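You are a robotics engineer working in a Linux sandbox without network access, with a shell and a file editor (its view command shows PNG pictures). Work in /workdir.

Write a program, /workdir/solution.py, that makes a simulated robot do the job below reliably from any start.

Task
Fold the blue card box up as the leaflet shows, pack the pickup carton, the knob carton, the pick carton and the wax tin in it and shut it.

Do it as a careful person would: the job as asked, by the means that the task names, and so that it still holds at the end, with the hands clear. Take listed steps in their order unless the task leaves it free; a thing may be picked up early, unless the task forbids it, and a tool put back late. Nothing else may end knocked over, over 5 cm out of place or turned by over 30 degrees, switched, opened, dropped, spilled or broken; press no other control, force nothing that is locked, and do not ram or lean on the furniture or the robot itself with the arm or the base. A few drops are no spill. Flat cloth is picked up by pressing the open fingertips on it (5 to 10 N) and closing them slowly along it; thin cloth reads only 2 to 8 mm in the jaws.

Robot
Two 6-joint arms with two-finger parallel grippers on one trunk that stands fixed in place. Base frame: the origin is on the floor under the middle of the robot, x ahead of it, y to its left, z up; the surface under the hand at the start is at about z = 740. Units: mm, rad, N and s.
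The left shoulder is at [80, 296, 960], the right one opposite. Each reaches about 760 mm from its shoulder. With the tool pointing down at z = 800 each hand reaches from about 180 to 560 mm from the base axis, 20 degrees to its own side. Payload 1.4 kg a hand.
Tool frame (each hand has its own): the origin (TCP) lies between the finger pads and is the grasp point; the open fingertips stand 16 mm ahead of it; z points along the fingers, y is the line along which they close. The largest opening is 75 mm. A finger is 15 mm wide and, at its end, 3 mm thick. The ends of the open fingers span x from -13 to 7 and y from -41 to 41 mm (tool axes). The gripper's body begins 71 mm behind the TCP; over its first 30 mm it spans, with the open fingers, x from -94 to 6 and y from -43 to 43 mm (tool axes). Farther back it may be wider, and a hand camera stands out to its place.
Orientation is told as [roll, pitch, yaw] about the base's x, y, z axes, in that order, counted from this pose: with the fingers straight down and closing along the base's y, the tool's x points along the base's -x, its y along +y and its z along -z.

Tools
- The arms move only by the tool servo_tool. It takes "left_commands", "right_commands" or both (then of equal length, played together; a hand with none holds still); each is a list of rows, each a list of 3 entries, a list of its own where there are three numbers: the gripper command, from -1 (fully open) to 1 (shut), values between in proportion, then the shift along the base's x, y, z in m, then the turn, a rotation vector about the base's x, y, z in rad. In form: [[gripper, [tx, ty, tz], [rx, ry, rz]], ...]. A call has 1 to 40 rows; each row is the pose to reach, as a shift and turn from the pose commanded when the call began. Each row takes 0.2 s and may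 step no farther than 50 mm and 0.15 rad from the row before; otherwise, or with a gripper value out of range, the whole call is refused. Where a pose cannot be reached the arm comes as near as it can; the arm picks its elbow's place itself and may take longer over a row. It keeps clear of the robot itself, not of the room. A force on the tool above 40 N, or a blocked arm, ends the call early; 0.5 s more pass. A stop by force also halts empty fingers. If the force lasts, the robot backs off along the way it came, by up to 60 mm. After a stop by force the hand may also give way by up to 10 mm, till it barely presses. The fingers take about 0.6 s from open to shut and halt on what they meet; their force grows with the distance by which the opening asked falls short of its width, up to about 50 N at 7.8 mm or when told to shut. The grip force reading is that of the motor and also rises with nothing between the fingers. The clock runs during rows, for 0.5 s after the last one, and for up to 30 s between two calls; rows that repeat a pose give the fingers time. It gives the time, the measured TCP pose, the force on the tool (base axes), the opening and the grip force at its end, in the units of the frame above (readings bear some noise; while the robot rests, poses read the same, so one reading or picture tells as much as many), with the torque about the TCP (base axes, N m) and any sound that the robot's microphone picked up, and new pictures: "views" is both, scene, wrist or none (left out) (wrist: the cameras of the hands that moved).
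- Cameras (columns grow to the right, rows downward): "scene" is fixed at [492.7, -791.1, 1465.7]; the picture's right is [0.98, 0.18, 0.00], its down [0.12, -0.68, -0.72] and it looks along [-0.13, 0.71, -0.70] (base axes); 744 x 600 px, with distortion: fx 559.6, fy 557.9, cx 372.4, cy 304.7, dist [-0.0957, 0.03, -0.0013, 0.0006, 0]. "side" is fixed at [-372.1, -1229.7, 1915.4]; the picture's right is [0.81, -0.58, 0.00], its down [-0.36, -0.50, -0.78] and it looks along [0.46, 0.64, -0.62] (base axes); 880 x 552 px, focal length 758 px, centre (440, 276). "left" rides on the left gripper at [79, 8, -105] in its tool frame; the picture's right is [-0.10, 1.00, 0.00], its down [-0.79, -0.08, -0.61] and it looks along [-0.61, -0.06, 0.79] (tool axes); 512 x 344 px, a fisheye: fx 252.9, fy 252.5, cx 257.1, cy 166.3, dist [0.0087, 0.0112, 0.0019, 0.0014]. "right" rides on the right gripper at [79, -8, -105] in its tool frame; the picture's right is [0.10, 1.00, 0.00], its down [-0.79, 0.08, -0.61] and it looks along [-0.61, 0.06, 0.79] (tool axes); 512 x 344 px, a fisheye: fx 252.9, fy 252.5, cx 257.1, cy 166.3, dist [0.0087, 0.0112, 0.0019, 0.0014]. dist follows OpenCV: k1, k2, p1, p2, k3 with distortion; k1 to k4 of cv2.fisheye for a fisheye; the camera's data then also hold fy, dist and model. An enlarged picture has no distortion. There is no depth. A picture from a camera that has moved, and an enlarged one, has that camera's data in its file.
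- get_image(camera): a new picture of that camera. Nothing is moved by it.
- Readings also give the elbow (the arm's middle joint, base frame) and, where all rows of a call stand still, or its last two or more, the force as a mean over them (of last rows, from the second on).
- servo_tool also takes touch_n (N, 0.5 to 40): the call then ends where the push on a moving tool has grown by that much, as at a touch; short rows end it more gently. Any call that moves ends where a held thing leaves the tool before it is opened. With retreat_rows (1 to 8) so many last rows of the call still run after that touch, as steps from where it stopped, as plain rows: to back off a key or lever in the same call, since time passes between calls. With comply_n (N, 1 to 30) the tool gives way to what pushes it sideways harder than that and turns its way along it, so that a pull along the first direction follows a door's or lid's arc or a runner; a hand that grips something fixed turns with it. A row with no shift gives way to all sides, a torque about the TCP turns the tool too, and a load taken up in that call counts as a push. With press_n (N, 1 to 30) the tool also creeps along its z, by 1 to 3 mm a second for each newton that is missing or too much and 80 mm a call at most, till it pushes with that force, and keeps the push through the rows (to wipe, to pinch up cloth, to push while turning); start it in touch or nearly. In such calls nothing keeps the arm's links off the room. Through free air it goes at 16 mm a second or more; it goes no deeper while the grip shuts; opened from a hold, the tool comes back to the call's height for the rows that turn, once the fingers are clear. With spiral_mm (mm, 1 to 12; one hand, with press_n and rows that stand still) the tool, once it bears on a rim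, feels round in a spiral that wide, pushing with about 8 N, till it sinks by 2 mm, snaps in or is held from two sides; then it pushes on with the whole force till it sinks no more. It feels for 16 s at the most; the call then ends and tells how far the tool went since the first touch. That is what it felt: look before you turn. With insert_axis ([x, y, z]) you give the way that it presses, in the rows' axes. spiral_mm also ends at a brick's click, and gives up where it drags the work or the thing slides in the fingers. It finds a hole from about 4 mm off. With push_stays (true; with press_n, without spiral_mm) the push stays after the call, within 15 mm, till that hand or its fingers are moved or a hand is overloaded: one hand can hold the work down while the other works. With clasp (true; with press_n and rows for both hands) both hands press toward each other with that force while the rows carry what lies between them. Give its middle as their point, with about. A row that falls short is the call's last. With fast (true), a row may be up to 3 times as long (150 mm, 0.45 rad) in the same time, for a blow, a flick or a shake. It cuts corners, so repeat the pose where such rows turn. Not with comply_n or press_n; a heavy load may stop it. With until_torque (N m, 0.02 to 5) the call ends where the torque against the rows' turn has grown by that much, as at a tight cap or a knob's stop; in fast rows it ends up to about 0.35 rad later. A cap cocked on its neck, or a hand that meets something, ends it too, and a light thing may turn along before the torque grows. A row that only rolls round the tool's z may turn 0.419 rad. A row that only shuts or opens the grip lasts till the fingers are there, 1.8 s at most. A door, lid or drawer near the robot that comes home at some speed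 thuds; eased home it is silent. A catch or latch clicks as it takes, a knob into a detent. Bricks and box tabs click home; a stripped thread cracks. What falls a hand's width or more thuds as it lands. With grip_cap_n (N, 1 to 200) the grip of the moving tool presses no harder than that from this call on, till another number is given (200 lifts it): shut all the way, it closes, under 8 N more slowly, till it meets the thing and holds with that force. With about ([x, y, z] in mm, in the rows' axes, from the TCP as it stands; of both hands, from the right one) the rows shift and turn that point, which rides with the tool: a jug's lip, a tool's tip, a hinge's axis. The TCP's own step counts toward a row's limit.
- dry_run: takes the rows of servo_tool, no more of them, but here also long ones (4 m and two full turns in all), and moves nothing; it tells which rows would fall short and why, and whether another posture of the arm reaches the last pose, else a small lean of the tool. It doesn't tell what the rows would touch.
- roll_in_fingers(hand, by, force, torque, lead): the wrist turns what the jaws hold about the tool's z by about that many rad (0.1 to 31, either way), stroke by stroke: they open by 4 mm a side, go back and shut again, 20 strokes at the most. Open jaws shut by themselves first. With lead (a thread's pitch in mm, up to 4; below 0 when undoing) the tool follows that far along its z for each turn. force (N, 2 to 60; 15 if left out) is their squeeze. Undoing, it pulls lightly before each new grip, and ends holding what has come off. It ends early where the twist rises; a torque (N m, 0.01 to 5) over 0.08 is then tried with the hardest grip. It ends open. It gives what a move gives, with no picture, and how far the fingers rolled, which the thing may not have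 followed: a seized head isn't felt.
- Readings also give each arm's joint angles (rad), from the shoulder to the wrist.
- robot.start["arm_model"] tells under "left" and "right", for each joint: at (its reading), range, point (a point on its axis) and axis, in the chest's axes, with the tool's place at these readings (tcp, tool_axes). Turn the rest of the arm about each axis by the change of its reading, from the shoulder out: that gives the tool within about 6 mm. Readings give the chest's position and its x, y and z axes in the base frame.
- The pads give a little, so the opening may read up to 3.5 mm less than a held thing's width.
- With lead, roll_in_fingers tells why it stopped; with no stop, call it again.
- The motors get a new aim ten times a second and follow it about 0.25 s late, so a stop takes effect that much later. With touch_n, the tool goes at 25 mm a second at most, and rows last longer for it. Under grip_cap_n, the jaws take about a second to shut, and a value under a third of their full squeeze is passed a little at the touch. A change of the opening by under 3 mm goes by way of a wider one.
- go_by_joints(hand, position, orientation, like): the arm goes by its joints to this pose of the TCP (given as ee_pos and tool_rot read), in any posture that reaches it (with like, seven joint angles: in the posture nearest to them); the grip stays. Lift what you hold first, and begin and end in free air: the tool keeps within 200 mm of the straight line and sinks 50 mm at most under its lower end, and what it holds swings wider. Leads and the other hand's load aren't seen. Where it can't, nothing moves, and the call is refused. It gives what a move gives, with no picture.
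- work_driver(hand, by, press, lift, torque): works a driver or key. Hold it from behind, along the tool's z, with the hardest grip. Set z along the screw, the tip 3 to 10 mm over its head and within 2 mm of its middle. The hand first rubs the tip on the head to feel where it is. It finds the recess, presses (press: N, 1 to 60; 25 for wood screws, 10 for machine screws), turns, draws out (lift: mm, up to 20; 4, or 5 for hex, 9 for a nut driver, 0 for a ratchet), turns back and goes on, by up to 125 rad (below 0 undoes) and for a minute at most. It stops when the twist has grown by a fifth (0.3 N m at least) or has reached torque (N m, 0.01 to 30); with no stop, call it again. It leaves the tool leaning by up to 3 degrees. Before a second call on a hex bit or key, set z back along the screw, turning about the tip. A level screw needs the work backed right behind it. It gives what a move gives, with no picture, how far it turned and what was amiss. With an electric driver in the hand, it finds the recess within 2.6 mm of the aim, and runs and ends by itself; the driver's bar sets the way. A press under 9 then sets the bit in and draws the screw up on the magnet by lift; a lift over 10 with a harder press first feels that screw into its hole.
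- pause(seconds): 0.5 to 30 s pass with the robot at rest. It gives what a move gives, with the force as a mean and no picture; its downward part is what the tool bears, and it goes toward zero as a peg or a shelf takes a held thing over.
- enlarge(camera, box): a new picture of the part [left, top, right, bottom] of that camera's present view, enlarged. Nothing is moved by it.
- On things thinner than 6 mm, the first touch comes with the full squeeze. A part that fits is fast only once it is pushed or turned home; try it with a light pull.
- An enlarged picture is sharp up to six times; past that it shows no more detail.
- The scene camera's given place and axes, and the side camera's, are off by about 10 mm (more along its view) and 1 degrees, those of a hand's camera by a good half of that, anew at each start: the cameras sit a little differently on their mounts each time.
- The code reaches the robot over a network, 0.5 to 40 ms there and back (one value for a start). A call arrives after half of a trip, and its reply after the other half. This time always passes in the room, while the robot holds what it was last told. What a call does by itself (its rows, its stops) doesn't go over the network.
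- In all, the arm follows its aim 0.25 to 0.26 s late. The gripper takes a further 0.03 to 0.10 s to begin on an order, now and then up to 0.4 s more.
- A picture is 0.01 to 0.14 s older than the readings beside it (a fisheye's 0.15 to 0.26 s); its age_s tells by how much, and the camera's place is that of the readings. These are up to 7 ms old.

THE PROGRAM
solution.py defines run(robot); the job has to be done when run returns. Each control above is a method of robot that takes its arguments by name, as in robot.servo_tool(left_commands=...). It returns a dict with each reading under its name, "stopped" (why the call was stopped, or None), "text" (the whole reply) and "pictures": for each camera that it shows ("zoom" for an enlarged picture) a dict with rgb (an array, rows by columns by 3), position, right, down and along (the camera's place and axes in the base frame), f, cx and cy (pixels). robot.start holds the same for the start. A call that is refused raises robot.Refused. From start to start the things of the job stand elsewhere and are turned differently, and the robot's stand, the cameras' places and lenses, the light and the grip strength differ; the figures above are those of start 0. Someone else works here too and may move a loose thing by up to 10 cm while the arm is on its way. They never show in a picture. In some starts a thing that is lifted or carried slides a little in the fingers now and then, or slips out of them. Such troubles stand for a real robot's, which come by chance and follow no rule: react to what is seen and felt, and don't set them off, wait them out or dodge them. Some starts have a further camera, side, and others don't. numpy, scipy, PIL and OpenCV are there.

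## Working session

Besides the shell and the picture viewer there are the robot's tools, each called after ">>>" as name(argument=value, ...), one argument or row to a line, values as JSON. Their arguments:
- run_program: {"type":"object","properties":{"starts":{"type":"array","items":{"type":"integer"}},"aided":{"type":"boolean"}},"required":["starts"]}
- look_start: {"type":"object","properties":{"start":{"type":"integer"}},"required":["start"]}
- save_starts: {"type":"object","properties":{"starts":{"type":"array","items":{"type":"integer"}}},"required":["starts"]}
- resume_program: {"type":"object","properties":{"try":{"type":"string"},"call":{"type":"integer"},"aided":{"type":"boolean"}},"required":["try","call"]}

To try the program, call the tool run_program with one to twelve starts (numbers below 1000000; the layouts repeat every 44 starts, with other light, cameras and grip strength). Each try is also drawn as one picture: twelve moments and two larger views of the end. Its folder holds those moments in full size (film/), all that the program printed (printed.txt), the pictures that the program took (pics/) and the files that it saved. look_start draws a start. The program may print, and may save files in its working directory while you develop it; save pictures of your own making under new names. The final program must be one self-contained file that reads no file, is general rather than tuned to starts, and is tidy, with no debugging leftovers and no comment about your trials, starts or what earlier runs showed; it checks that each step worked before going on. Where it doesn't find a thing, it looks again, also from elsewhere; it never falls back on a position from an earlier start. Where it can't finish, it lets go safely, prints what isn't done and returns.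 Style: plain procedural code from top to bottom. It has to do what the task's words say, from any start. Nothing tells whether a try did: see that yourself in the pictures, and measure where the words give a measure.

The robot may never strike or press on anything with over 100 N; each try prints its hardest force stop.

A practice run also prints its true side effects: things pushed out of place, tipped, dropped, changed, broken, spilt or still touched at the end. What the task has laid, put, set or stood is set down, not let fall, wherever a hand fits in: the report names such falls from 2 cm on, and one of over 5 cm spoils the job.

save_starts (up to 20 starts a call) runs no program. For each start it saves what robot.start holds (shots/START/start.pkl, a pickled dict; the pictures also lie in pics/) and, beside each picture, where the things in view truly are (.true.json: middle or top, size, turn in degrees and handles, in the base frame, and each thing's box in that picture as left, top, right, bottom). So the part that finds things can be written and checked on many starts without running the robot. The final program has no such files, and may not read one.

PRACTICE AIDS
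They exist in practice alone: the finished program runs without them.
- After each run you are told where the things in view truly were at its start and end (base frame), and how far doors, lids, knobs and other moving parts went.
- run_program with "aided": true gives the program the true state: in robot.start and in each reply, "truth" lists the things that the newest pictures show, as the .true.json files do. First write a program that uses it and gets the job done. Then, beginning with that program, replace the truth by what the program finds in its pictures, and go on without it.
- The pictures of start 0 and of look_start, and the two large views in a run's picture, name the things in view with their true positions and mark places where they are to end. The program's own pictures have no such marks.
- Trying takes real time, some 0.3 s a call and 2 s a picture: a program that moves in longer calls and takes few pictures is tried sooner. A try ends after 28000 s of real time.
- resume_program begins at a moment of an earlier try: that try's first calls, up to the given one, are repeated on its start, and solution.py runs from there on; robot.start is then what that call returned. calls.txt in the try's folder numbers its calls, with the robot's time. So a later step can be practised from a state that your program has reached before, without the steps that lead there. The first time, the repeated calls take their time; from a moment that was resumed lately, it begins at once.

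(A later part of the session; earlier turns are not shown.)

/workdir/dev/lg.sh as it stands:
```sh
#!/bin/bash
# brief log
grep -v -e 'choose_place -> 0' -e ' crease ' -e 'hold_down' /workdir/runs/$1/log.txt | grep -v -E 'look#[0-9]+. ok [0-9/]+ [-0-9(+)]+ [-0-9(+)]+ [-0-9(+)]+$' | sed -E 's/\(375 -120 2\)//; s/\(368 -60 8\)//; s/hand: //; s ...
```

```bash
cd /workdir/dev; cat src/4_plan.py src/5_motion.py
```

```text
# ---------------------------------------------------------------- clearances

# Balls that cover an arm: link, centre in its axes, radius, and the finger that it rides on.
ARM_BALLS = [(1, 60, 0, 60, 30, 0), (1, 131, 0, 55, 36, 0), (1, 190, 0, 60, 28, 0), (2, 4, 13, -2, 41, 0),
             (2, 1, -17, -1, 38, 0), (2, 71, 0, -79, 36, 0), (2, 67, 0, -48, 33, 0), (3, -10, 0, 2, 35, 0),
             (3, 0, 0, -26, 31, 0), (4, -44, 0, -110, 30, 0), (4, 86, 0, -124, 15, 0), (4, 41, 0, -116, 7, 0)]
ARM_BALLS += [(4, x, y, -80, 11, 0) for x in (-5, -45, -85) for y in (-35, 35)]
FINGER_BALLS = [(4, x, f * r, TIP[2] - d, r, f) for f in (-1, 1)
                for d, r, back in ((12, 3, 23), (28, 4.5, 37), (46, 6.5, 52), (62, 9, 72), (77, 12, 93))
                for x in np.linspace(7 - r, r - back, 3)]
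BALLS = np.array(ARM_BALLS + FINGER_BALLS, float)
RADII = BALLS[:, 4]
BODY = len(ARM_BALLS)
PLATE = np.array([[-200, -500, 800], [160, 500, 860]])  # what the arms stand on
AMPLE = 22.0  # more clearance than this is no better

# The x of the table's near edge and of the leaflet's foot, and an added margin round the robot itself.
room = {'near': 0.0, 'far': 900.0, 'margin': 0.0}


def balls_at(hand, q, gap):
    parts = links(hand, q)
    centres = []
    for link in range(1, 5):
        origin, R = parts[link]
        own = BALLS[BALLS[:, 0] == link]
        local = own[:, 1:4] + np.multiply.outer(np.multiply.outer(gap, own[:, 5]), [0, 0.5, 0])
        centres.append(origin[..., None, :] + local @ np.swapaxes(R, -1, -2))
    return np.concatenate(centres, -2)


def off_room(balls):
    """Clearance from the table and the leaning leaflet."""
    x, height = balls[..., :BODY, 0], balls[..., :BODY, 2] - TABLE
    leaflet = 0.82 * (room['far'] + 0.7 * height - x)
    return (np.minimum(leaflet, height) - RADII[:BODY]).min(-1)


def off_stand(hand, q):
    """Clearance from the robot's own stand, which it keeps as if the fingers were open."""
    balls = balls_at(hand, q, np.full(q.shape[:-1], 75))
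    plate = norm(np.maximum(np.maximum(PLATE[0] - balls, balls - PLATE[1]), 0), axis=-1) - 6
    foot = np.hypot(np.hypot(balls[..., 0] - 60, np.abs(balls[..., 1]) - 300), np.maximum(balls[..., 2] - 970, 0)) - 68
    return (np.minimum(plate, foot) - RADII).min(-1) - room['margin']


def off_panels(balls, states, names=FOLDS):
    """Clearance from those of the named panels that are raised in these states."""
    least = np.full(balls.shape[:-2], 99.0)
    for state, name in product(states, names):
        if outline(state, name)[:, 2].max() > TABLE + 8:
            R, t = frame(state, name)
            beyond = (balls - t) @ (R @ BOUNDS[name][0].T) - BOUNDS[name][1]
            gaps = np.hypot(np.maximum(beyond[..., :-2].max(-1), 0), beyond[..., -1] + HALF_CARD) - RADII
            least = np.minimum(least, gaps.min(-1) - HALF_CARD)
    return least


def off_arm(balls, others):
    """Clearance from the other arm in all of the given poses."""
    others = others.reshape(-1, len(BALLS), 3)
    flat = others.reshape(-1, 3)
    squares = (balls * balls).sum(-1)[..., None] + (flat * flat).sum(-1) - 2 * balls @ flat.T
    return ((np.sqrt(np.maximum(squares, 0)) - np.tile(RADII, len(others))).min(-1) - RADII).min(-1) - 4 - room['margin']


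def off_limits(slack):
    """The joints' distance from their stops, as a clearance."""
    return 4 * deg(slack) - 8


def aims_for(hand, q, load):
    """The joint angles to ask for, so that the arm stands at q and exerts this load."""
    return q - arms[hand]['offset'] + joint_give(hand, q, load)


def off_robot(hand, q, aims):
    """Clearance from the stand and the joints' stops, of the arm and of its aims."""
    return np.min([off_limits(np.minimum(aims - JOINT_MIN, JOINT_MAX - aims).min(-1)) + 8,
                   off_stand(hand, q), off_stand(hand, aims)], 0)


def sweep(hand, way):
    """The arm's balls along a way, and its least clearance from the room and the robot itself."""
    q, slack = inverse(hand, np.array([w.p for w in way]), np.array([w.R for w in way]))
    balls = balls_at(hand, q, np.array([w.gap for w in way]))
    least = min(off_limits(slack).min(), off_room(balls).min())
    if least > -20:
        least = min(least, off_robot(hand, q, aims_for(hand, q, np.array([w.load for w in way]))).min())
    return balls, least


def claimed(hand, way):
    """The balls of the arm along a way, and of its aims where it pushes: the other arm must keep off both."""
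    q = np.array([joints_at(hand, w) for w in way])
    loads, gaps = np.array([w.load for w in way]), np.array([w.gap for w in way])
    pushing = norm(loads[:, :3], axis=1) > 3
    return balls_at(hand, np.vstack([q, aims_for(hand, q, loads)[pushing]]), np.r_[gaps, gaps[pushing]])


# ---------------------------------------------------------------- choosing hands and grasps

HOLD_POSES = [(lean, from_rotvec(rad(lean) * np.array([cos(toward), sin(toward), 0])) @ spin(2, rad(yaw)) @ DOWNWARD)
              for lean, toward in [(0, 0)] + list(product((15, 28, 40), range(0, 360, 30)))
              for yaw in range(-180, 180, 30)]
# Places to hold the box down: u, v and a cost.
ON_FLOOR = [(u, v, abs(u) / 30) for u in (-60, -30, 0, 30, 60) for v in (-50, -20, 15, 50)]
ON_FRONT = [(u, v, v / 12) for u in (-60, -20, 20, 60) for v in (110, 165)]
ON_LID = [(u, v, abs(u) / 30) for u in (-60, -30, 0, 30, 60) for v in (-155, -185, -220)]

Plan = namedtuple('Plan', 'score hand grasp balls hold')
NO_PLAN = Plan(-99, None, None, None, None)


def options(**choices):
    """All grasps that these choices give, the earlier choices being the preferred ones."""
    return [(1.5 * sum(rank for rank, _ in picks), {key: value for key, (_, value) in zip(choices, picks)})
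            for picks in product(*map(enumerate, choices.values()))]


def plan_hold(hand, states, spots, others):
    """The best way for this hand to press the box down, clear of the folding and the other arm."""
    spots = [s for s in spots if over_floor(states[0], s[0], s[1], 0)[0] > room['near'] + 25]
    if not spots:
        return -99, None
    tips = np.array([over_floor(states[0], u, v, 2 * HALF_CARD) for u, v, _ in spots])
    spot, pose = np.divmod(np.arange(len(spots) * len(HOLD_POSES)), len(HOLD_POSES))
    R = np.array([R for _, R in HOLD_POSES])[pose]
    cost = (np.array([lean for lean, _ in HOLD_POSES])[pose] / 12) ** 2 + np.array(spots)[spot, 2]
    q, slack = inverse(hand, tips[spot] - R @ TIP, R)
    usable = np.flatnonzero(off_limits(slack) > 0)
    best = (-99, None)
    for chunk in np.array_split(usable[np.argsort(cost[usable])], 1 + len(usable) // 150):
        if not len(chunk) or best[0] > AMPLE - cost[chunk[0]]:
            break
        balls = balls_at(hand, q[chunk], np.zeros(len(chunk)))
        aims = aims_for(hand, q[chunk], np.r_[-15 * UP, 0, 0, 0])
        least = np.min([off_limits(slack[chunk]), off_room(balls), off_robot(hand, q[chunk], aims), 1.5 * off_panels(balls, states)], 0)
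        for pose in (q[chunk], aims):
            fair = least > max(best[0], -15)
            if fair.any():
                least[fair] = np.minimum(least[fair], off_arm(balls_at(hand, pose[fair], np.zeros(fair.sum())), others) + 4 * (pose is aims))
        score = np.minimum(least, AMPLE) - cost[chunk] * np.clip(least / AMPLE, 0, 0.9)
        k = chunk[score.argmax()]
        if score.max() > best[0]:
            best = (score.max(), (spots[spot[k]][:2], R[k]))
    return best


def plan(box, make_way, grasps, touched=(), states=None, spots=None, clutter=None):
    """The best grasp for a move and, if spots are given, how the other hand holds the box."""
    still = [name for name in FOLDS if name not in carried_by(touched)]
    rated = []
    for cost, grasp in grasps:
        balls, least = sweep(grasp['hand'], make_way(grasp))
        if least > -20:
            least = min(least, 1.5 * off_panels(balls, [box], still).min() + 6)
            if clutter is not None:
                least = min(least, (np.maximum(on_map(clutter, balls), balls[..., 2] - TABLE - 36) - RADII).min() + 10)
        score = min(least, AMPLE) - cost * np.clip(least / AMPLE, 0, 0.9)
        rated.append((score, grasp))
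    best = NO_PLAN
    for score, grasp in sorted(rated, key=lambda option: -option[0])[:10]:
        if best is not NO_PLAN and (score <= best.score or best.score > 12):
            break
        balls, hold = claimed(grasp['hand'], make_way(grasp)), None
        if spots is not None:
            held, hold = plan_hold(OTHER[grasp['hand']], states, spots, balls)
            score = min(score, held)
        if best is NO_PLAN or score > best.score:
            best = Plan(score, grasp['hand'], grasp, balls, hold)
    return best


def plan_lift(box, name):
    def on_table(grasp):
        return lift_way(box, name, grasp)[1].p[0] > room['near'] + 12 + 36 * (name in ('side-', 'wing-'))
    reach = 12 if name.startswith('wing') else 35
    grasps = options(hand=('right', 'left'), flip=(1, -1), along=(0, -reach, reach), pitch=(3, -3))
    grasps = [option for option in grasps if on_table(option[1])]
    return plan(box, lambda grasp: lift_way(box, name, grasp), grasps, [name]) if grasps else NO_PLAN


def fold_way(box, name, grasp, over):
    return (ear_way if 'ear' in name else push_way)(box, name, grasp, over)


def plan_fold(box, name, over):
    if 'ear' in name:
        grasps = options(hand=('left', 'right'), yaw=(0, 180), lean=(20, 35), pitch=(0, -15, 15, -30, 30))
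    else:
        reach = 15 if name.startswith('wing') else 45
        grasps = options(hand=('right', 'left'), flip=(1, -1), along=(0, -reach, reach), pitch=(0, -12, 12, -22, 22))
    if 'lid' in lineage(name):
        spots = ON_LID
    else:
        spots = ON_FLOOR + (ON_FRONT if name.startswith('side') and box['inner'] < 5 else [])

    def key_poses(grasp):
        before, swing, overbend, after = fold_way(box, name, grasp, over)
        return before + swing[3::3] + overbend + after[-1:]
    states = [{**box, name: angle} for angle in np.linspace(box[name], over, 5)]
    return plan(box, key_poses, grasps, [name], states, spots)


def plan_roll(box):
    def key_poses(grasp):
        return roll_way(box, grasp)[::2] + [astride_front(box, grasp, 19, 31, 12), astride_front(box, grasp, 70, 38)]
    states = [state for state, _ in roll_states(box)[::2]]
    return plan(box, key_poses, options(hand=('left',), pitch=(0, -6, 6)), ['front', 'side+', 'side-'], states,
                [spot for spot in ON_FLOOR if abs(spot[0]) < 40 and spot[1] < 0])


def plan_seat(box, mark):
    grasps = options(hand=('left', 'right'), yaw=(90, -90, 55, -55, 125, -125), pitch=(0, -12, 12, -24))
    return plan(box, lambda grasp: seat_way(box, mark, grasp)[::3], grasps, ['side' + mark])


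def standing_walls(box):
    return [name for name in ('front', 'side-', 'side+') if 70 < box[name] < 105]


def drag_point(box):
    return np.r_[point(box, 'floor', 0, -60)[:2], 0]


def plan_move(box, goal):
    """How to move the box: by a wall, or, while none stands, by pressing on it."""
    walls = standing_walls(box)
    if not walls:
        grasps = options(hand=('right', 'left'), yaw=(0, 30, -30, 60, -60), pitch=(0, -12, -24))
        return plan(box, lambda grasp: drag_way(drag_point(box), drag_point(goal), 3, grasp, 60), grasps)
    grasps = options(hand=('right', 'left'), wall=walls, flip=(1, -1), along=(0, -40, 40), pitch=(0, -15, 15, -28, 28))

    def key_poses(grasp):
        return [pinch_wall(state, grasp['wall'], grasp, height, 36) for state in (box, goal) for height in (25, 80)]
    return plan(box, key_poses, grasps, FOLDS)


# ---------------------------------------------------------------- moving the arms

link = {}  # the robot
now = {}  # its latest readings
# For each arm: its goal (a way point), the aim last sent, the lead that makes up for joint
# friction, the true joints less the read ones, and where it holds the box down, if it does.
arms = {}
box = {}  # the box as it is believed to be
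locked = []  # the folds that the tabs hold


def measured(hand):
    R = Rotation.from_euler('xyz', now[hand + '_tool_rot']).as_matrix() @ DOWNWARD
    return Way(np.array(now[hand + '_ee_pos'], float), R, opening(hand))


def opening(hand):
    return float(np.clip(now[hand + '_finger_gap'], 0, 75))


def true_joints(hand):
    return joints_at(hand, measured(hand)) + arms[hand]['offset']


def true_pose(hand):
    return Way(*forward(hand, true_joints(hand)), opening(hand))


def goal(hand):
    return arms[hand]['goal']


def balls_of(hand):
    return balls_at(hand, true_joints(hand), opening(hand))


def between(a, b, s):
    return Way(a.p + (b.p - a.p) * s, from_rotvec(to_rotvec(b.R @ a.R.T) * s) @ a.R, b.gap,
               a.load + (b.load - a.load) * s)


def apart(a, b):
    return norm(a.p - b.p), norm(to_rotvec(a.R @ b.R.T))


def reset_aim(hand):
    """Makes the arm's present pose its aim; after a stop the aim is not known exactly."""
    pose = measured(hand)
    arms[hand]['aim'] = pose._replace(gap=arms[hand]['aim'].gap)
    try:
        now.update(link['robot'].go_by_joints(hand=hand, position=now[hand + '_ee_pos'],
                                              orientation=now[hand + '_tool_rot'], like=now[hand + '_joint angles']))
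    except link['robot'].Refused:
        pass  # back_off does it again in free air


def send(hand, aims, **extra):
    """Plays aims as rows of servo_tool. Gives False where a held thing slipped out meanwhile."""
    arm, kept = arms[hand], True
    while aims:
        rows, last = [], arm['aim']
        for aim in aims:
            far, turned = apart(last, aim)
            count = 1 + int(max(far / 48, turned / 0.14))
            rows += [between(last, aim, (i + 1) / count) for i in range(count)]
            last = aim
        commands = [[float(np.clip(1 - row.gap / 37.5, -1, 1)), ((row.p - arm['aim'].p) / 1000).tolist(),
                     to_rotvec(row.R @ arm['aim'].R.T).tolist()] for row in rows[:40]]
        try:
            now.update(link['robot'].servo_tool(**{hand + '_commands': commands}, **extra))
        except link['robot'].Refused as refusal:
            raise Setback(str(refusal)) from None
        arm['aim'], aims, stop = rows[:40][-1], rows[40:], now['stopped']
        link['clicks'] += now['text'].count('click')
        short = re.search(r'as far as the arm can: row ([\d, ]+)', now['text'])
        if stop or short and int(short[1].split(',')[-1]) == len(commands):
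            holding = arms[OTHER[hand]]['aim']
            for each in SIDE:
                reset_aim(each)
            if not stop or 'the robot' in stop or 'other arm' in stop:
                room['margin'] += 6
            if not stop or 'left the tool' not in stop:
                raise Setback(stop or 'the arm fell short')
            kept, aims = False, rows[int(re.search(r'row (\d+)', stop)[1]) - 1:]
            send(OTHER[hand], [holding])
    return kept


def play(hand, rows):
    """Sends true way points, making up for the joints' offsets, friction and give."""
    arm, aims = arms[hand], []
    lead, before = arm['lead'], joints_at(hand, arm['goal'])
    for row in rows:
        q, slack = inverse(hand, row.p, row.R)
        lead = np.clip(lead + 1.5 * (q - before), np.minimum(-JOINT_FRICTION, lead), np.maximum(JOINT_FRICTION, lead))
        aim, before = aims_for(hand, q, row.load) + lead, q
        if min(slack, (aim - JOINT_MIN).min(), (JOINT_MAX - aim).min()) < -0.09:
            raise Setback('out of reach')
        aims.append(Way(*forward(hand, np.clip(aim, JOINT_MIN + 0.006, JOINT_MAX - 0.006)), row.gap))
    arm.update(goal=rows[-1], lead=lead)
    return send(hand, aims)


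def move(hand, *ways, step=30):
    """Goes through way points, at most `step` mm a row."""
    rows, last = [], goal(hand)
    for way in ways:
        far, turned = apart(last, way)
        change = way.gap - last.gap
        count = max(1, int(np.ceil(max(far / step, turned / min(0.12, step / 60), abs(change) / max(1.5 * step, 6.5),
                                       norm((way.load - last.load)[:3]) / 3) - 1e-6)))
        stages = max(1, min(count, int(abs(change) / 3.2)))  # the fingers take no smaller steps
        for s in np.arange(1, count + 1) / count:
            rows.append(between(last, way, s)._replace(gap=last.gap + change * np.ceil(s * stages - 1e-9) / stages))
        last = way
    return play(hand, rows)


def grip(hand, gap, rows=3):
    return play(hand, [goal(hand)._replace(gap=gap)] * rows)


def settle(hand, within=1.2, times=2):
    """Makes up for what the joints' friction has left of the way."""
    arm = arms[hand]
    for _ in range(times):
        if norm(true_pose(hand).p - goal(hand).p) < within:
            return
        short = joints_at(hand, goal(hand)) - true_joints(hand)
        arm['lead'] = np.clip(arm['lead'] + short * (1 + 0.5 * (short * arm['lead'] < 0)),
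                              -3 * JOINT_FRICTION, 3 * JOINT_FRICTION)
        play(hand, [goal(hand)])


def wait(seconds):
    now.update(link['robot'].pause(seconds=seconds))


def set_offset(hand, offset):
    """Takes a new estimate of the joints' offsets without moving the arm."""
    arm = arms[hand]
    p, R = forward(hand, joints_at(hand, arm['goal']) + offset - arm['offset'])
    arm.update(goal=arm['goal']._replace(p=p, R=R), offset=offset)


def raised(hand, p, R, height):
    """Joint angles for these poses, lifted until the hand's lowest point is at this height."""
    corners = np.array([(0, 40, 16), (0, -40, 16), (90, 0, -115), (-94, 43, -71), (-94, -43, -71)])
    lowest = p[..., 2] + (R[..., 2, :] @ corners.T).min(-1)
    q = inverse(hand, p + np.maximum(0, height - lowest)[..., None] * UP, R)[0]
    return np.clip(q, JOINT_MIN + 0.05, JOINT_MAX - 0.05)


def route(hand, target):
    """The joint angles of a free way to the target, and whether the other arm is clear of it."""
    ends = np.array([joints_at(hand, goal(hand)), joints_at(hand, target)])
    other, best = balls_of(OTHER[hand]), None
    for height, first, last in product((815, 860, 920, 990), (0, 130), (0, 130)):
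        stops = [ends[0]]
        for way, aside in ((goal(hand), 0), (goal(hand), first), (target, last), (target, 0)):
            low = min(height, 860) if max(first, last) and not aside else height
            stops.append(raised(hand, way.p + [0, SIDE[hand] * aside, 0], way.R, low))
        stops.append(ends[1])
        legs = [np.linspace(a, b, 2 + int(np.abs(b - a).max() / 0.06))[1:] for a, b in zip(stops, stops[1:])
                if np.abs(b - a).max() > 1e-3]
        legs = [raised(hand, *forward(hand, leg), min(height, 860, TABLE + 75)) if 0 < i < len(legs) - 1 else leg
                for i, leg in enumerate(legs)]
        q = np.vstack([ends[:1], *legs])
        balls = balls_at(hand, q, np.full(len(q), max(target.gap, goal(hand).gap)))
        clear = np.array([off_arm(balls, other), off_room(balls), off_stand(hand, q), off_panels(balls, [box])])
        lack = np.maximum(np.minimum(12, clear[:, [0, -1]].min(1) - 3) - clear.min(1), 0)
        cost = 10 * lack.sum() + np.abs(np.diff(q, axis=0)).max(1).sum()
        if best is None or cost < best[0]:
            best = (cost, q, lack[0] < 4 and clear[0, -1] > 0)
        if not lack.any() and not max(first, last):
            break
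    return best[1:]


def travel(hand, target, has_way=True):
    """Goes over everything to the target; if it has the right of way, the other arm makes room."""
    let_go(hand)
    q, free = route(hand, target)
    if has_way and not free and arms[OTHER[hand]]['hold'] is None and not is_parked(OTHER[hand]):
        travel(OTHER[hand], parking(OTHER[hand]), False)
        q, free = route(hand, target)
    set_offset(hand, rad(belief['mean'][OFFSETS[hand]]))
    gap = min(goal(hand).gap, target.gap)
    ways, last = [], q[0]
    for qi in q[1:-1]:
        if np.abs(qi - last).max() > 0.065:
            ways.append(Way(*forward(hand, qi), gap if len(ways) < 2 else target.gap))
            last = qi
    return move(hand, *ways, target, step=45)


def parking(hand):
    return Way(np.array([290, 330.0 * SIDE[hand], 990]), DOWNWARD, goal(hand).gap)


def is_parked(hand):
    return norm(goal(hand).p - parking(hand).p) < 40


def park(hand):
    if not is_parked(hand):
        travel(hand, parking(hand))


def stand_aside(plan):
    """Parks the idle arm if it is in the way of a plan."""
    if off_arm(plan.balls, balls_of(OTHER[plan.hand])).min() < 25:
        park(OTHER[plan.hand])


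def carrying(hand):
    return hand == 'left' and link['laden'] and goal(hand).gap == 0 and opening(hand) > 25


def hold_down(hand, u, v, R, force, height=2 * HALF_CARD):
    """Presses the box on the table with the shut fingertips."""
    def at(above, down=0.0):
        return fingertip(over_floor(box, u, v, height + above), R, 0, -down * UP)
    if off_arm(claimed(hand, [at(45), at(-2, force)]), balls_of(OTHER[hand])).min() < 9:
        park(OTHER[hand])
    approach(hand, lambda: at(45))
    move(hand, at(7))
    settle(hand, 2)
    move(hand, at(-4), at(-2, bearable(deg(np.arccos(-R[2, 2])), force)), step=4)
    arms[hand]['hold'] = (u, v)
    expect_slide(2.5)


def brace(hand, force):
    """Changes the force of a hand that holds the box down."""
    way = goal(hand)
    move(hand, fingertip(way.p + way.R @ TIP, way.R, 0, force))


def let_go(hand):
    if arms[hand]['hold'] is not None:
        arms[hand]['hold'] = None
        way = goal(hand)
        move(hand, shifted(way, 2 * UP), shifted(way, 10 * UP), step=8)
        expect_slide(2.5)


def back_off():
    """After a setback: takes all force off, lets go of the box and lifts both hands clear."""
    order = sorted(SIDE, key=lambda each: arms[each]['hold'] is not None)
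    for hand in order:
        pose, asked = true_pose(hand), goal(hand).gap
        arms[hand].update(goal=pose._replace(gap=asked), lead=np.zeros(6), hold=None)
        opened = min(75, pose.gap + 16) if pose.gap > 42 else 75
        grip(hand, opened if pose.gap > 3 and not carrying(hand) else asked, 4)
    for hand in order + order[:1]:
        pose = true_pose(hand)
        if pose.p[2] < 842:
            arms[hand]['goal'] = pose._replace(gap=goal(hand).gap)
            try:
                move(hand, Way(*forward(hand, raised(hand, pose.p + 15 * UP, pose.R, 830)), goal(hand).gap), step=15)
            except Setback:
                arms[hand]['goal'] = true_pose(hand)._replace(gap=goal(hand).gap)  # the other hand has to go first
    for hand in order:
        reset_aim(hand)
    expect_slide(8)
```

```bash
cd /workdir/dev; cat off.py; cat x/log.py; ./lg.sh 092_start10 | tail -130
```

```text
"""offline helpers: loads the sources into this namespace"""
import glob,time,sys,pickle,json,os
exec(''.join(open(f).read() for f in sorted(glob.glob('/workdir/dev/src/[0-9]_*.py'))))
np.set_printoptions(precision=1,suppress=True,linewidth=170)
def boot(r):
    now.clear(); now.update(r)
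    for h in SIDE: arms[h]=dict(goal=measured(h),aim=measured(h),lead=np.zeros(6),offset=np.zeros(6),hold=None)
    start_belief(r)
def truth_of(s):
    T={}
    for f in glob.glob(f'/workdir/shots/{s}/pics/*.true.json'):
        for t in json.load(open(f))['things']: T[t['name']]=t
    return T
def overlay(shot,mean=None,k=1.5,g=0.7):
    mean=belief['mean'] if mean is None else mean
    im=(255*(np.clip(shot.rgb,0,255)/255)**g).astype(np.uint8); im[shot.seen==0]//=2
    im=cv2.resize(im,None,fx=k,fy=k,interpolation=cv2.INTER_CUBIC)
    e=edges_in_view(shot,mean); there=agreement(shot,mean)[2]
    for p,t in zip(e.pixels,there): cv2.circle(im,tuple(np.round((p+.5)*k-.5).astype(int).tolist()),1,(0,255,0) if t else (255,0,0),-1)
    return im
def montage(ims,cols,path='/tmp/m.png'):
    ims=list(ims)
    while len(ims)%cols: ims.append(ims[0]*0)
    cv2.imwrite(path,np.vstack([np.hstack(ims[i:i+cols]) for i in range(0,len(ims),cols)])[...,::-1])
def rundir(r): return glob.glob(f'/workdir/runs/{r}*')[0] if not os.path.isdir(f'/workdir/runs/{r}') else f'/workdir/runs/{r}'
def load_shot(r,k):
    d=rundir(r); S=pickle.load(open(f'{d}/shot{k:03d}.pkl','rb'))
    if lenses.get('_r')!=d: lenses.update(pickle.load(open(f'{d}/lenses.pkl','rb'))); lenses['_r']=d
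    belief.update({a:b.copy() for a,b in S['belief'].items()}); box.update(state_of(belief['mean'])); room.update(S['room'])
    s=Shot(*S['shot']); s=s._replace(others=np.vstack([s.others]+[s.others[-1:]]*(len(BALLS)-len(s.others)))); lenses[s.hand].pop('wood',None)
    if S['wood'] is not None: lenses[s.hand]['wood']=S['wood']
    for h in SIDE: arms[h]=dict(goal=Way(np.zeros(3),np.eye(3),0,S['load']),offset=np.zeros(6),hold=None)
    return coloured_shot(s._replace(rgb=s.rgb.astype(np.float32))),S
def label(im,t):
    cv2.putText(im,t,(4,14),0,0.5,(255,255,0),1); return im
def show(pairs,cols=3,k=1.0,again=False):
    ims=[]
    for r,n in pairs:
        s,S=load_shot(r,n)
        if again: ok=study(s); m=belief['mean']
        else: m=S['after']
        ims.append(label(overlay(s,m,k),f'{r[-7:]} #{n}'))
    montage(ims,cols)
exec(open('/workdir/dev/x/log.py').read().split("def say")[0].split('TRACE=[]')[1])
def T_of(r):
    T={}
    for t in r.get('truth',[]):
        n=t['name']
        if n=='blue card box': T.update(x=t['centre'][0],y=t['centre'][1],turn=wrapped(t['yaw']+180))
        elif 'now' in t and 'blue' in n: T[AB[n[14:]]]=t['now']
        elif n in ITEMS: T[n]=np.r_[t['centre'],t['yaw']]
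    return T
_TR={}
def trace(r):
    if r not in _TR: _TR[r]={t['n']:t for t in pickle.load(open(rundir(r)+'/trace.pkl','rb'))}
    return _TR[r]
def at_call(r,n):
    t=trace(r)[n]; now.clear(); now.update(t['r']); box.update(t['box'])
    for h in SIDE: arms[h]={a:Way(*b) if a in('goal','aim') else b for a,b in t['arms'][h].items()}
    return t
def calls(r,a,b,hand=None,name=None,keys=()):
    for n in range(a,b+1):
        if n not in trace(r): continue
        t=at_call(r,n); T=T_of(now); hs=[h for h in SIDE if h+'_commands' in t['k']] or ([hand] if hand else [])
        for h in hs:
            if hand and h!=hand: continue
            o,ax=hinge(box,name) if name else frame(box)[::-1]
            def loc(w): return (w.p+w.R@TIP-o)@ax
            g,m=goal(h),true_pose(h)
            print(n,h[0],t['k'].get(h+'_commands',t['name']),'goal',loc(g),f'g{g.gap:.0f}','load',g.load[:3]@ax,'err',loc(m)-loc(g),'rot',deg(to_rotvec(m.R@g.R.T))@ax,f"gap {m.gap:.1f} ff {now[h+'_finger_force']:.1f} F",np.array(now[h+'_wrist_force'])@ax,*[f'{short(k)}={T[k]:.0f}' for k in keys if k in T],(now.get('stopped') or '')[:40])
# ---- development logging
import pickle,time,traceback,base64
DEV=dict(n=0,depth=0,shots=0,stop=None,resume=None); LOG=open('log.txt','w'); TRACE=[]
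AB={'right side':'side-','left side':'side+','right front ear':'front ear-','left front ear':'front ear+','right back ear':'back ear-','left back ear':'back ear+','front wall':'front','wall top':'top','inner wall':'inner','back wall':'back','lid':'lid','right lid wing':'wing-','left lid wing':'wing+','lid flap':'flap'}
SH={'side':'S','front ear':'FE','back ear':'BE','wing':'W','front':'FW','top':'WT','inner':'IW','back':'BW','lid':'LID','flap':'FL'}
def short(n): b=n.rstrip('+-'); return SH.get(b,b)+n[len(b):]
def say(*a): print(f"{DEV['n']:4d} {now.get('time',0):5.0f}",' '*DEV['depth']+' '.join(map(str,a)),file=LOG,flush=True)
def truth():
    T={}
    for t in now.get('truth',[]):
        n=t['name']
        if n=='blue card box': T.update(x=t['centre'][0],y=t['centre'][1],turn=wrapped(t['yaw']+180))
        elif 'now' in t and 'blue' in n: T[AB[n[14:]]]=t['now']
        elif n in ITEMS: T[n]=np.r_[t['centre'],t['yaw']]
    return T
class Spy:
    def __init__(s,r): s.r=r; s.start=r.start; s.Refused=r.Refused
    def __getattr__(s,name):
        def call(**k):
            r=getattr(s.r,name)(**k); DEV['n']+=1
            TRACE.append(dict(n=DEV['n'],name=name,k={a:(len(b) if isinstance(b,list) else b) for a,b in k.items()},arms={h:dict(arms[h]) for h in arms},box=dict(box),r={a:b for a,b in r.items() if a!='pictures'}))
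            t=r['text']
            if r.get('stopped'): say('STOP',r['stopped'][:130])
            for w in ('click','thud','crack','would meet','short of','could not'):
                if w in t: i=t.index(w); say('TEXT',t[max(0,i-50):i+50].replace('\n',' '))
            return r
        return call
def fmt(a):
    if isinstance(a,Plan): return f'P({a.score:.0f} {a.grasp} {a.hold and a.hold[0]})'.replace("'",'')
    if isinstance(a,dict): return '('+' '.join(f'{a[k]:.0f}' for k in ('x','y','turn'))+')' if 'turn' in a else str(a).replace("'",'')
    if isinstance(a,(float,np.floating)): return f'{a:.0f}'
    if isinstance(a,np.ndarray): return str(a.round()) if a.size<5 else '.'
    if isinstance(a,tuple): return ' '.join(map(fmt,a))
    return '.' if callable(a) or isinstance(a,list) else str(a)
def traced(name,result=False,quiet=False):
    f=globals()[name]
    def g(*a,**k):
        if not quiet: say(name,*map(fmt,a))
        DEV['depth']+=1; t=time.process_time()
        try:
            r=f(*a,**k)
            if result: say(name+' ->',fmt(r),f'{time.process_time()-t:.0f}s')
            return r
        except (Setback,Failure) as e:
            if not hasattr(e,'told'): e.told=1; say('!!',type(e).__name__,str(e)[:130])
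            raise
        finally: DEV['depth']-=1
    globals()[name]=g
for n_ in 'fold crease lift bend move_box put_aside drag_nearer pack pick_up put_down sight roll_front seat press_front swing_back lower_lid tuck_flap back_off hold_down'.split(): traced(n_)
for n_ in 'choose_place make_room squeeze_front'.split(): traced(n_,True,True)
for n_ in 'approach inspect travel'.split(): traced(n_,False,True)
_study,_find,_over=study,find_item,overbend
def overbend(hand,name,grasp,over):
    n=DEV['n']; _over(hand,name,grasp,over); say('overbend',DEV['n']-n,'calls',f'{norm(goal(hand).load[:3]):.0f}N','true',fmt(truth().get(name)))
def study(shot):
    b0={k:v.copy() for k,v in belief.items()}; box0=dict(box); t=time.process_time(); ok=_study(shot); T=truth(); DEV['shots']+=1
    pickle.dump(dict(shot=tuple(shot._replace(rgb=shot.rgb.round().astype(np.uint8),blue=None,contrast=None,seen=None)),belief=b0,after=belief['mean'].copy(),load=goal(shot.hand).load,T=T,n=DEV['n'],room={k:room[k] for k in ('near','far')},wood=lenses[shot.hand].get('wood')),open(f"shot{DEV['shots']:03d}.pkl",'wb'))
    _,w,th=agreement(shot,belief['mean'])
    pos=' '.join(f"{box[k]:.0f}"+(f"({box[k]-T[k]:+.0f})" if k in T else '') for k in ('x','y','turn'))
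    ang=[f"{short(k)}={box[k]:.0f}"+('?' if doubt(k)>3.5 else '')+(f"/{T[k]:.0f}" if k in T else '') for k in FOLDS if abs(box[k]-box0[k])>2.5 or doubt(k)>3.5 or b0['cov'][3+FOLDS.index(k),3+FOLDS.index(k)]>12 or k in T and abs(T[k]-box[k])>3]
    say(f"look#{DEV['shots']}{shot.hand[0]}",'ok' if ok else 'BAD',f'{(w*th).sum():.0f}/{w.sum():.0f}',pos,*ang); return ok
def find_item(shot,name,base=0.0):
    r=_find(shot,name,base); T=truth()
    if DEV['shots']>12: say('item',name,f'{r[0]:.2f}',fmt(r[1]),fmt(T.get(name)))
    return r
def snapshot(k):
    pickle.dump(dict(k=k,n=DEV['n'],shots=DEV['shots'],belief=belief,arms={h:{a:tuple(b) if isinstance(b,Way) else b for a,b in arms[h].items()} for h in arms},box=box,items=items,room=room,locked=locked,wood={h:lenses[h].get('wood') for h in SIDE},lots=link['lots']),open(f'state{k}.pkl','wb'))
def run(robot):
    t0=time.process_time(); begin(Spy(robot)); first=0
    pickle.dump({h:{k:v for k,v in lenses[h].items()} for h in SIDE},open('lenses.pkl','wb'))
    if DEV['resume']:
        S=pickle.loads(base64.b64decode(DEV['resume'])); first=S['k']; DEV.update(n=S['n'],shots=S['shots']); link['lots']=S['lots']; locked.extend(S.get('locked',[]))
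        for a,b in ((belief,'belief'),(box,'box'),(items,'items'),(room,'room')): a.update(S[b])
        for h in SIDE:
            arms[h]={a:Way(*b) if a in('goal','aim') else b for a,b in S['arms'][h].items()}
            if S['wood'][h] is not None: lenses[h]['wood']=S['wood'][h]
    try:
        for k,(name,step) in enumerate(STEPS):
            if k<first: continue
            if k==DEV['stop']: break
            if k: snapshot(k)
            say('==',k,name,f'cpu {time.process_time()-t0:.0f}'); room['margin']=0.; step()
            if k==0: say('room',room['near'],room['far'],*[n[:6]+fmt(p) for n,p in items.items()])
        else: k+=1
        snapshot(k); print('reached',k); persist(withdraw)
    except Failure as e: print('FAILED in',k,e)
    except Exception: say(traceback.format_exc()); print('CRASH in',k,traceback.format_exc()[-400:])
    finally:
        pickle.dump([{**t,'arms':{h:{a:tuple(b) if isinstance(b,Way) else b for a,b in x.items()} for h,x in t['arms'].items()}} for t in TRACE],open('trace.pkl','wb'))
 160 346 put_down pick carton {left, yaw: 0, pitch: 0} . 0
 162 350 look#31l ok 0/0 366(+12) -206(+9) 26(+2) BE+=-20?/-35
 170 359 look#32l ok 18/18 366(+12) -206(+9) 26(+2) BE+=-20?/-35
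 170 359 item pick carton 0.84 [289. 174. 106.] [286. 168. 749. 104.]
 170 359 move_box (405 -95 -8)
 173 371 look#33r ok 104/107 366(+12) -207(+8) 26(+2) BE+=-35
 181 383 make_room -> P(13 {left, pitch: -6} (0, -50)) 39s
 181 383 move_box 
 190 399 make_room -> P(21 {right, flip: 1, along: 0, pitch: -3} None) 3s
 190 399 lift inner right {right, flip: 1, along: 0, pitch: -3}
 210 428 look#38r ok 22/24 375(+6) -118(+9) 2(+2) IW=16?/15
 212 434 look#39l ok 75/83 375(+6) -117(+10) 2(+2) IW=14/15
 212 434 fold front ear+ 78 145 158 
 212 434 bend front ear+ 145 
 212 434 make_room -> P(18 {left, yaw: 0, lean: 20, pitch: -30} (0, -50)) 0s
 228 465 look#42l ok 63/66 377(+8) -119(+8) 2(+2) S+=86/82 FE+=85/85
 228 465 fold front ear- 78 145 158 
 228 465 bend front ear- 145 
 228 465 move_box (390 -120 -8)
 239 487 make_room -> P(20 {left, yaw: 0, lean: 20, pitch: 0} (0, -50)) 4s
 256 519 look#47l ok 104/145 388(+7) -120(+8) -8(+1) S-=85/84 FE-=90/89
 256 519 == 3 the front wall cpu 93
 256 519 roll_front
 256 519 move_box 
 266 537 look#49r ok 75/88 381(+12) -116(+11) 3(+2) S-=85/89
 266 537 make_room -> P(21 {left, pitch: -6} (0, -50)) 3s
 266 537 seat +
 268 540 look#50r ok 81/89 381(+12) -118(+9) 2(+1) S-=85/89
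 271 544 seat -
 274 553 look#51l ok 103/122 379(+10) -116(+11) 2(+2) S+=91/92 S-=86/89
 280 566 look#52r ok 102/110 379(+10) -116(+11) 2(+2) S-=92/92
 301 592 STOP stopped in row 5 (left hand): the held thing left the tool; the commanded pose is now the measured one
 315 612 squeeze_front -> True 0s
 317 616 press_front 0
 319 618 look#54l ok 71/73 380(+9) -117(+9) 2(+1) WT=80/77
 323 620 TEXT 01], [0.0, 1.0, 0.0], [-0.0001, 0.0, 1.0]] heard: click, click
 327 627 == 4 the back ears cpu 96
 327 627 fold back ear+ 83 150 162 
 327 627 bend back ear+ 150 
 327 627 make_room -> P(17 {right, yaw: 0, lean: 20, pitch: -30} (0, 15)) 0s
 329 630 look#55l ok 46/54 380(+9) -118(+8) 2(+1) WT=90/95 IW=90/84
 334 640 look#56r ok 33/41 380(+9) -117(+9) 2(+1) WT=90/95 IW=90/84
 345 661 look#57r ok 81/84 380(+9) -118(+8) 2(+1) WT=90/95 IW=90/84 S+=91/90 BE+=87/87
 345 661 fold back ear- 83 150 162 
 345 661 bend back ear- 150 
 345 661 move_box (383 -60 8)
 348 673 look#58r ok 61/81 379(+8) -117(+9) 2(+1) WT=90/95 IW=90/84
 355 682 look#59r ok 61/83 383(+5) -60(+10) 8(+2) WT=90/94 IW=90/86
 355 682 make_room -> P(13 {right, yaw: 0, lean: 20, pitch: 0} (30, 15)) 5s
 358 690 look#60l ok 35/47 383(+5) -61(+9) 8(+2) WT=90/94 IW=90/86
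 362 696 look#61r ok 79/81 383(+5) -61(+9) 8(+2) WT=90/94 IW=90/86
 373 718 look#62r ok 120/125 384(+6) -62(+8) 8(+2) WT=90/94 IW=90/86 S-=91/91 BE-=98/98
 373 718 == 5 the wings and the flap cpu 102
 373 718 fold wing+ 89 158 168 
 373 718 move_box 
 376 728 look#63r ok 74/96 384(+6) -62(+8) 8(+2) WT=90/94 IW=90/86
 384 738 look#64r ok 77/98 368(+5) -59(+10) 8(+1) IW=90/87
 384 738 make_room -> P(17 {right, flip: 1, along: 0, pitch: 3} None) 4s
 384 738 lift wing+ right {right, flip: 1, along: 0, pitch: 3}
 402 763 look#66r ok 35/39 371(+8) -62(+7) 8(+2) W+=13?/14
 404 768 look#67r ok 158/177 370(+7) -60(+9) 8(+2) IW=90/87 W+=13
 404 768 bend wing+ 158 
 404 768 make_room -> P(15 {right, flip: -1, along: 0, pitch: 0} (-60, -185)) 1s
 406 771 TEXT ed as far as the arm can: row 23 (row 23: the arm would meet the other arm; short by 40.0 mm and 0.1
 425 800 overbend 7 calls 5N true 151
 429 809 look#70r ok 71/99 371(+3) -64(+7) 5(+2) W+=86/87
 429 809 bend wing+ 168 
 429 809 make_room -> P(17 {right, flip: 1, along: 0, pitch: 0} (0, -155)) 1s
 430 809 TEXT ched as far as the arm can: row 1 (row 1: the arm would meet the other arm; short by 7.0 mm and 0.0 
 446 838 overbend 3 calls 6N true 172
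 450 847 look#73r ok 80/87 374(+5) -65(+7) 4(+1) W+=100/101
 450 847 fold wing- 89 158 168 
 450 847 make_room -> P(14 {right, flip: -1, along: 0, pitch: -3} None) 3s
 451 847 TEXT ched as far as the arm can: row 3 (row 3: the arm would meet the other arm; short by 9.0 mm and 0.0 
 451 851 lift wing- right {right, flip: -1, along: 0, pitch: -3}
 453 856 look#74r ok 60/82 375(+6) -65(+7) 5(+2) IW=90/87
 472 880 look#75r ok 35/43 375(+6) -64(+8) 4(+1) W-=-3/0
 472 880 make_room -> P(17 {right, flip: -1, along: 0, pitch: -3} None) 3s
 472 880 lift wing- right {right, flip: -1, along: 0, pitch: 3}
 473 880 TEXT ed as far as the arm can: row 11 (row 11: the arm would meet the other arm; short by 12.0 mm and 0.0
 475 886 TEXT ched as far as the arm can: row 1 (row 1: the arm would meet the other arm; short by 20.0 mm and 0.0
 476 887 TEXT ched as far as the arm can: row 1 (row 1: the arm would meet the other arm; short by 11.0 mm and 0.0
 478 889 !! Setback the arm fell short
 478 889 back_off
 484 899 look#77l ok 76/108 374(+5) -58(+14) 5(+2) IW=90/87
 484 899 make_room -> P(13 {right, flip: -1, along: -12, pitch: -3} None) 1s
 484 899 lift wing- right {right, flip: -1, along: -12, pitch: 3}
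 486 904 look#78r ok 68/72 375(+6) -61(+11) 5(+2) IW=90/87 W-=0/0
 504 926 look#79r ok 33/36 373(+4) -63(+9) 4(+1) IW=90/87 W-=22?/18
 506 933 look#80r ok 132/145 373(+4) -64(+8) 5(+2) IW=90/87 W-=19/18
 506 933 bend wing- 158 
 506 933 make_room -> P(13 {right, flip: -1, along: 0, pitch: -22} (-30, -155)) 1s
 508 939 look#81l ok 76/78 374(+5) -65(+7) 4(+1) IW=90/87
 514 949 look#82r ok 71/71 374(+5) -64(+8) 4(+1) IW=90/87
 524 959 overbend 5 calls 5N true 150
 528 969 look#83r ok 69/74 374(+5) -64(+7) 5(+2) IW=90/87 W-=87/86
 528 969 bend wing- 168 
 528 969 make_room -> P(10 {right, flip: -1, along: 0, pitch: -12} (0, -185)) 2s
 530 974 look#84l ok 38/39 374(+5) -64(+7) 5(+2) IW=90/87
 534 976 STOP stopped in row 8 (left hand): the arm was blocked (hand on something outside); the commanded pose is now the measured one
 536 981 !! Setback stopped in row 8 (left hand): the arm was blocked (hand on something outside); the commanded pose is now the measured one
 536 981 back_off
 541 986 bend wing- 168 
 543 990 look#85l ok 164/202 378(+8) -63(+10) 5(+1) IW=90/87
 543 990 make_room -> P(11 {right, flip: -1, along: 0, pitch: -12} (0, -185)) 3s
 545 995 look#86l ok 35/40 377(+7) -64(+9) 5(+1) IW=90/87
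 548 997 STOP stopped in row 8 (left hand): the arm was blocked (hand on something outside); the commanded pose is now the measured one
 550 1001 !! Setback stopped in row 8 (left hand): the arm was blocked (hand on something outside); the commanded pose is now the measured one
 550 1001 back_off
 555 1007 bend wing- 168 
 557 1010 look#87l ok 128/175 379(+9) -66(+11) 5(+1) IW=90/87
 557 1010 make_room -> P(10 {right, flip: -1, along: 0, pitch: -12} (0, -185)) 3s
 559 1015 look#88l ok 42/43 378(+8) -68(+9) 5(+1) IW=90/87
 562 1016 STOP stopped in row 8 (left hand): the arm was blocked (hand on something outside); the commanded pose is now the measured one
 564 1020 !! Setback stopped in row 8 (left hand): the arm was blocked (hand on something outside); the commanded pose is now the measured one
 564 1020 back_off
 569 1026 bend wing- 168 
 571 1030 look#89l ok 92/131 379(+8) -69(+10) 5(+1) IW=90/87
 571 1030 make_room -> P(11 {right, flip: -1, along: 0, pitch: -12} (0, -185)) 2s
 573 1036 look#90l ok 39/39 378(+7) -71(+8) 5(+1) IW=90/87
 576 1037 STOP stopped in row 8 (left hand): the arm was blocked (hand on something outside); the commanded pose is now the measured one
 578 1042 !! Setback stopped in row 8 (left hand): the arm was blocked (hand on something outside); the commanded pose is now the measured one
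 578 1042 back_off
 583 1048 bend wing- 168 
 585 1052 look#91l ok 151/183 380(+9) -71(+10) 5(+1) IW=90/87
 585 1052 make_room -> P(11 {right, flip: -1, along: 0, pitch: -12} (0, -185)) 2s
 587 1057 look#92l ok 37/38 380(+9) -72(+9) 5(+1) IW=90/87
 591 1060 STOP stopped in row 8 (left hand): the arm was blocked (hand on something outside); the commanded pose is now the measured one
 593 1064 !! Setback stopped in row 8 (left hand): the arm was blocked (hand on something outside); the commanded pose is now the measured one
 593 1064 !! Failure stopped in row 8 (left hand): the arm was blocked (hand on something outside); the commanded pose is now the measured one
```

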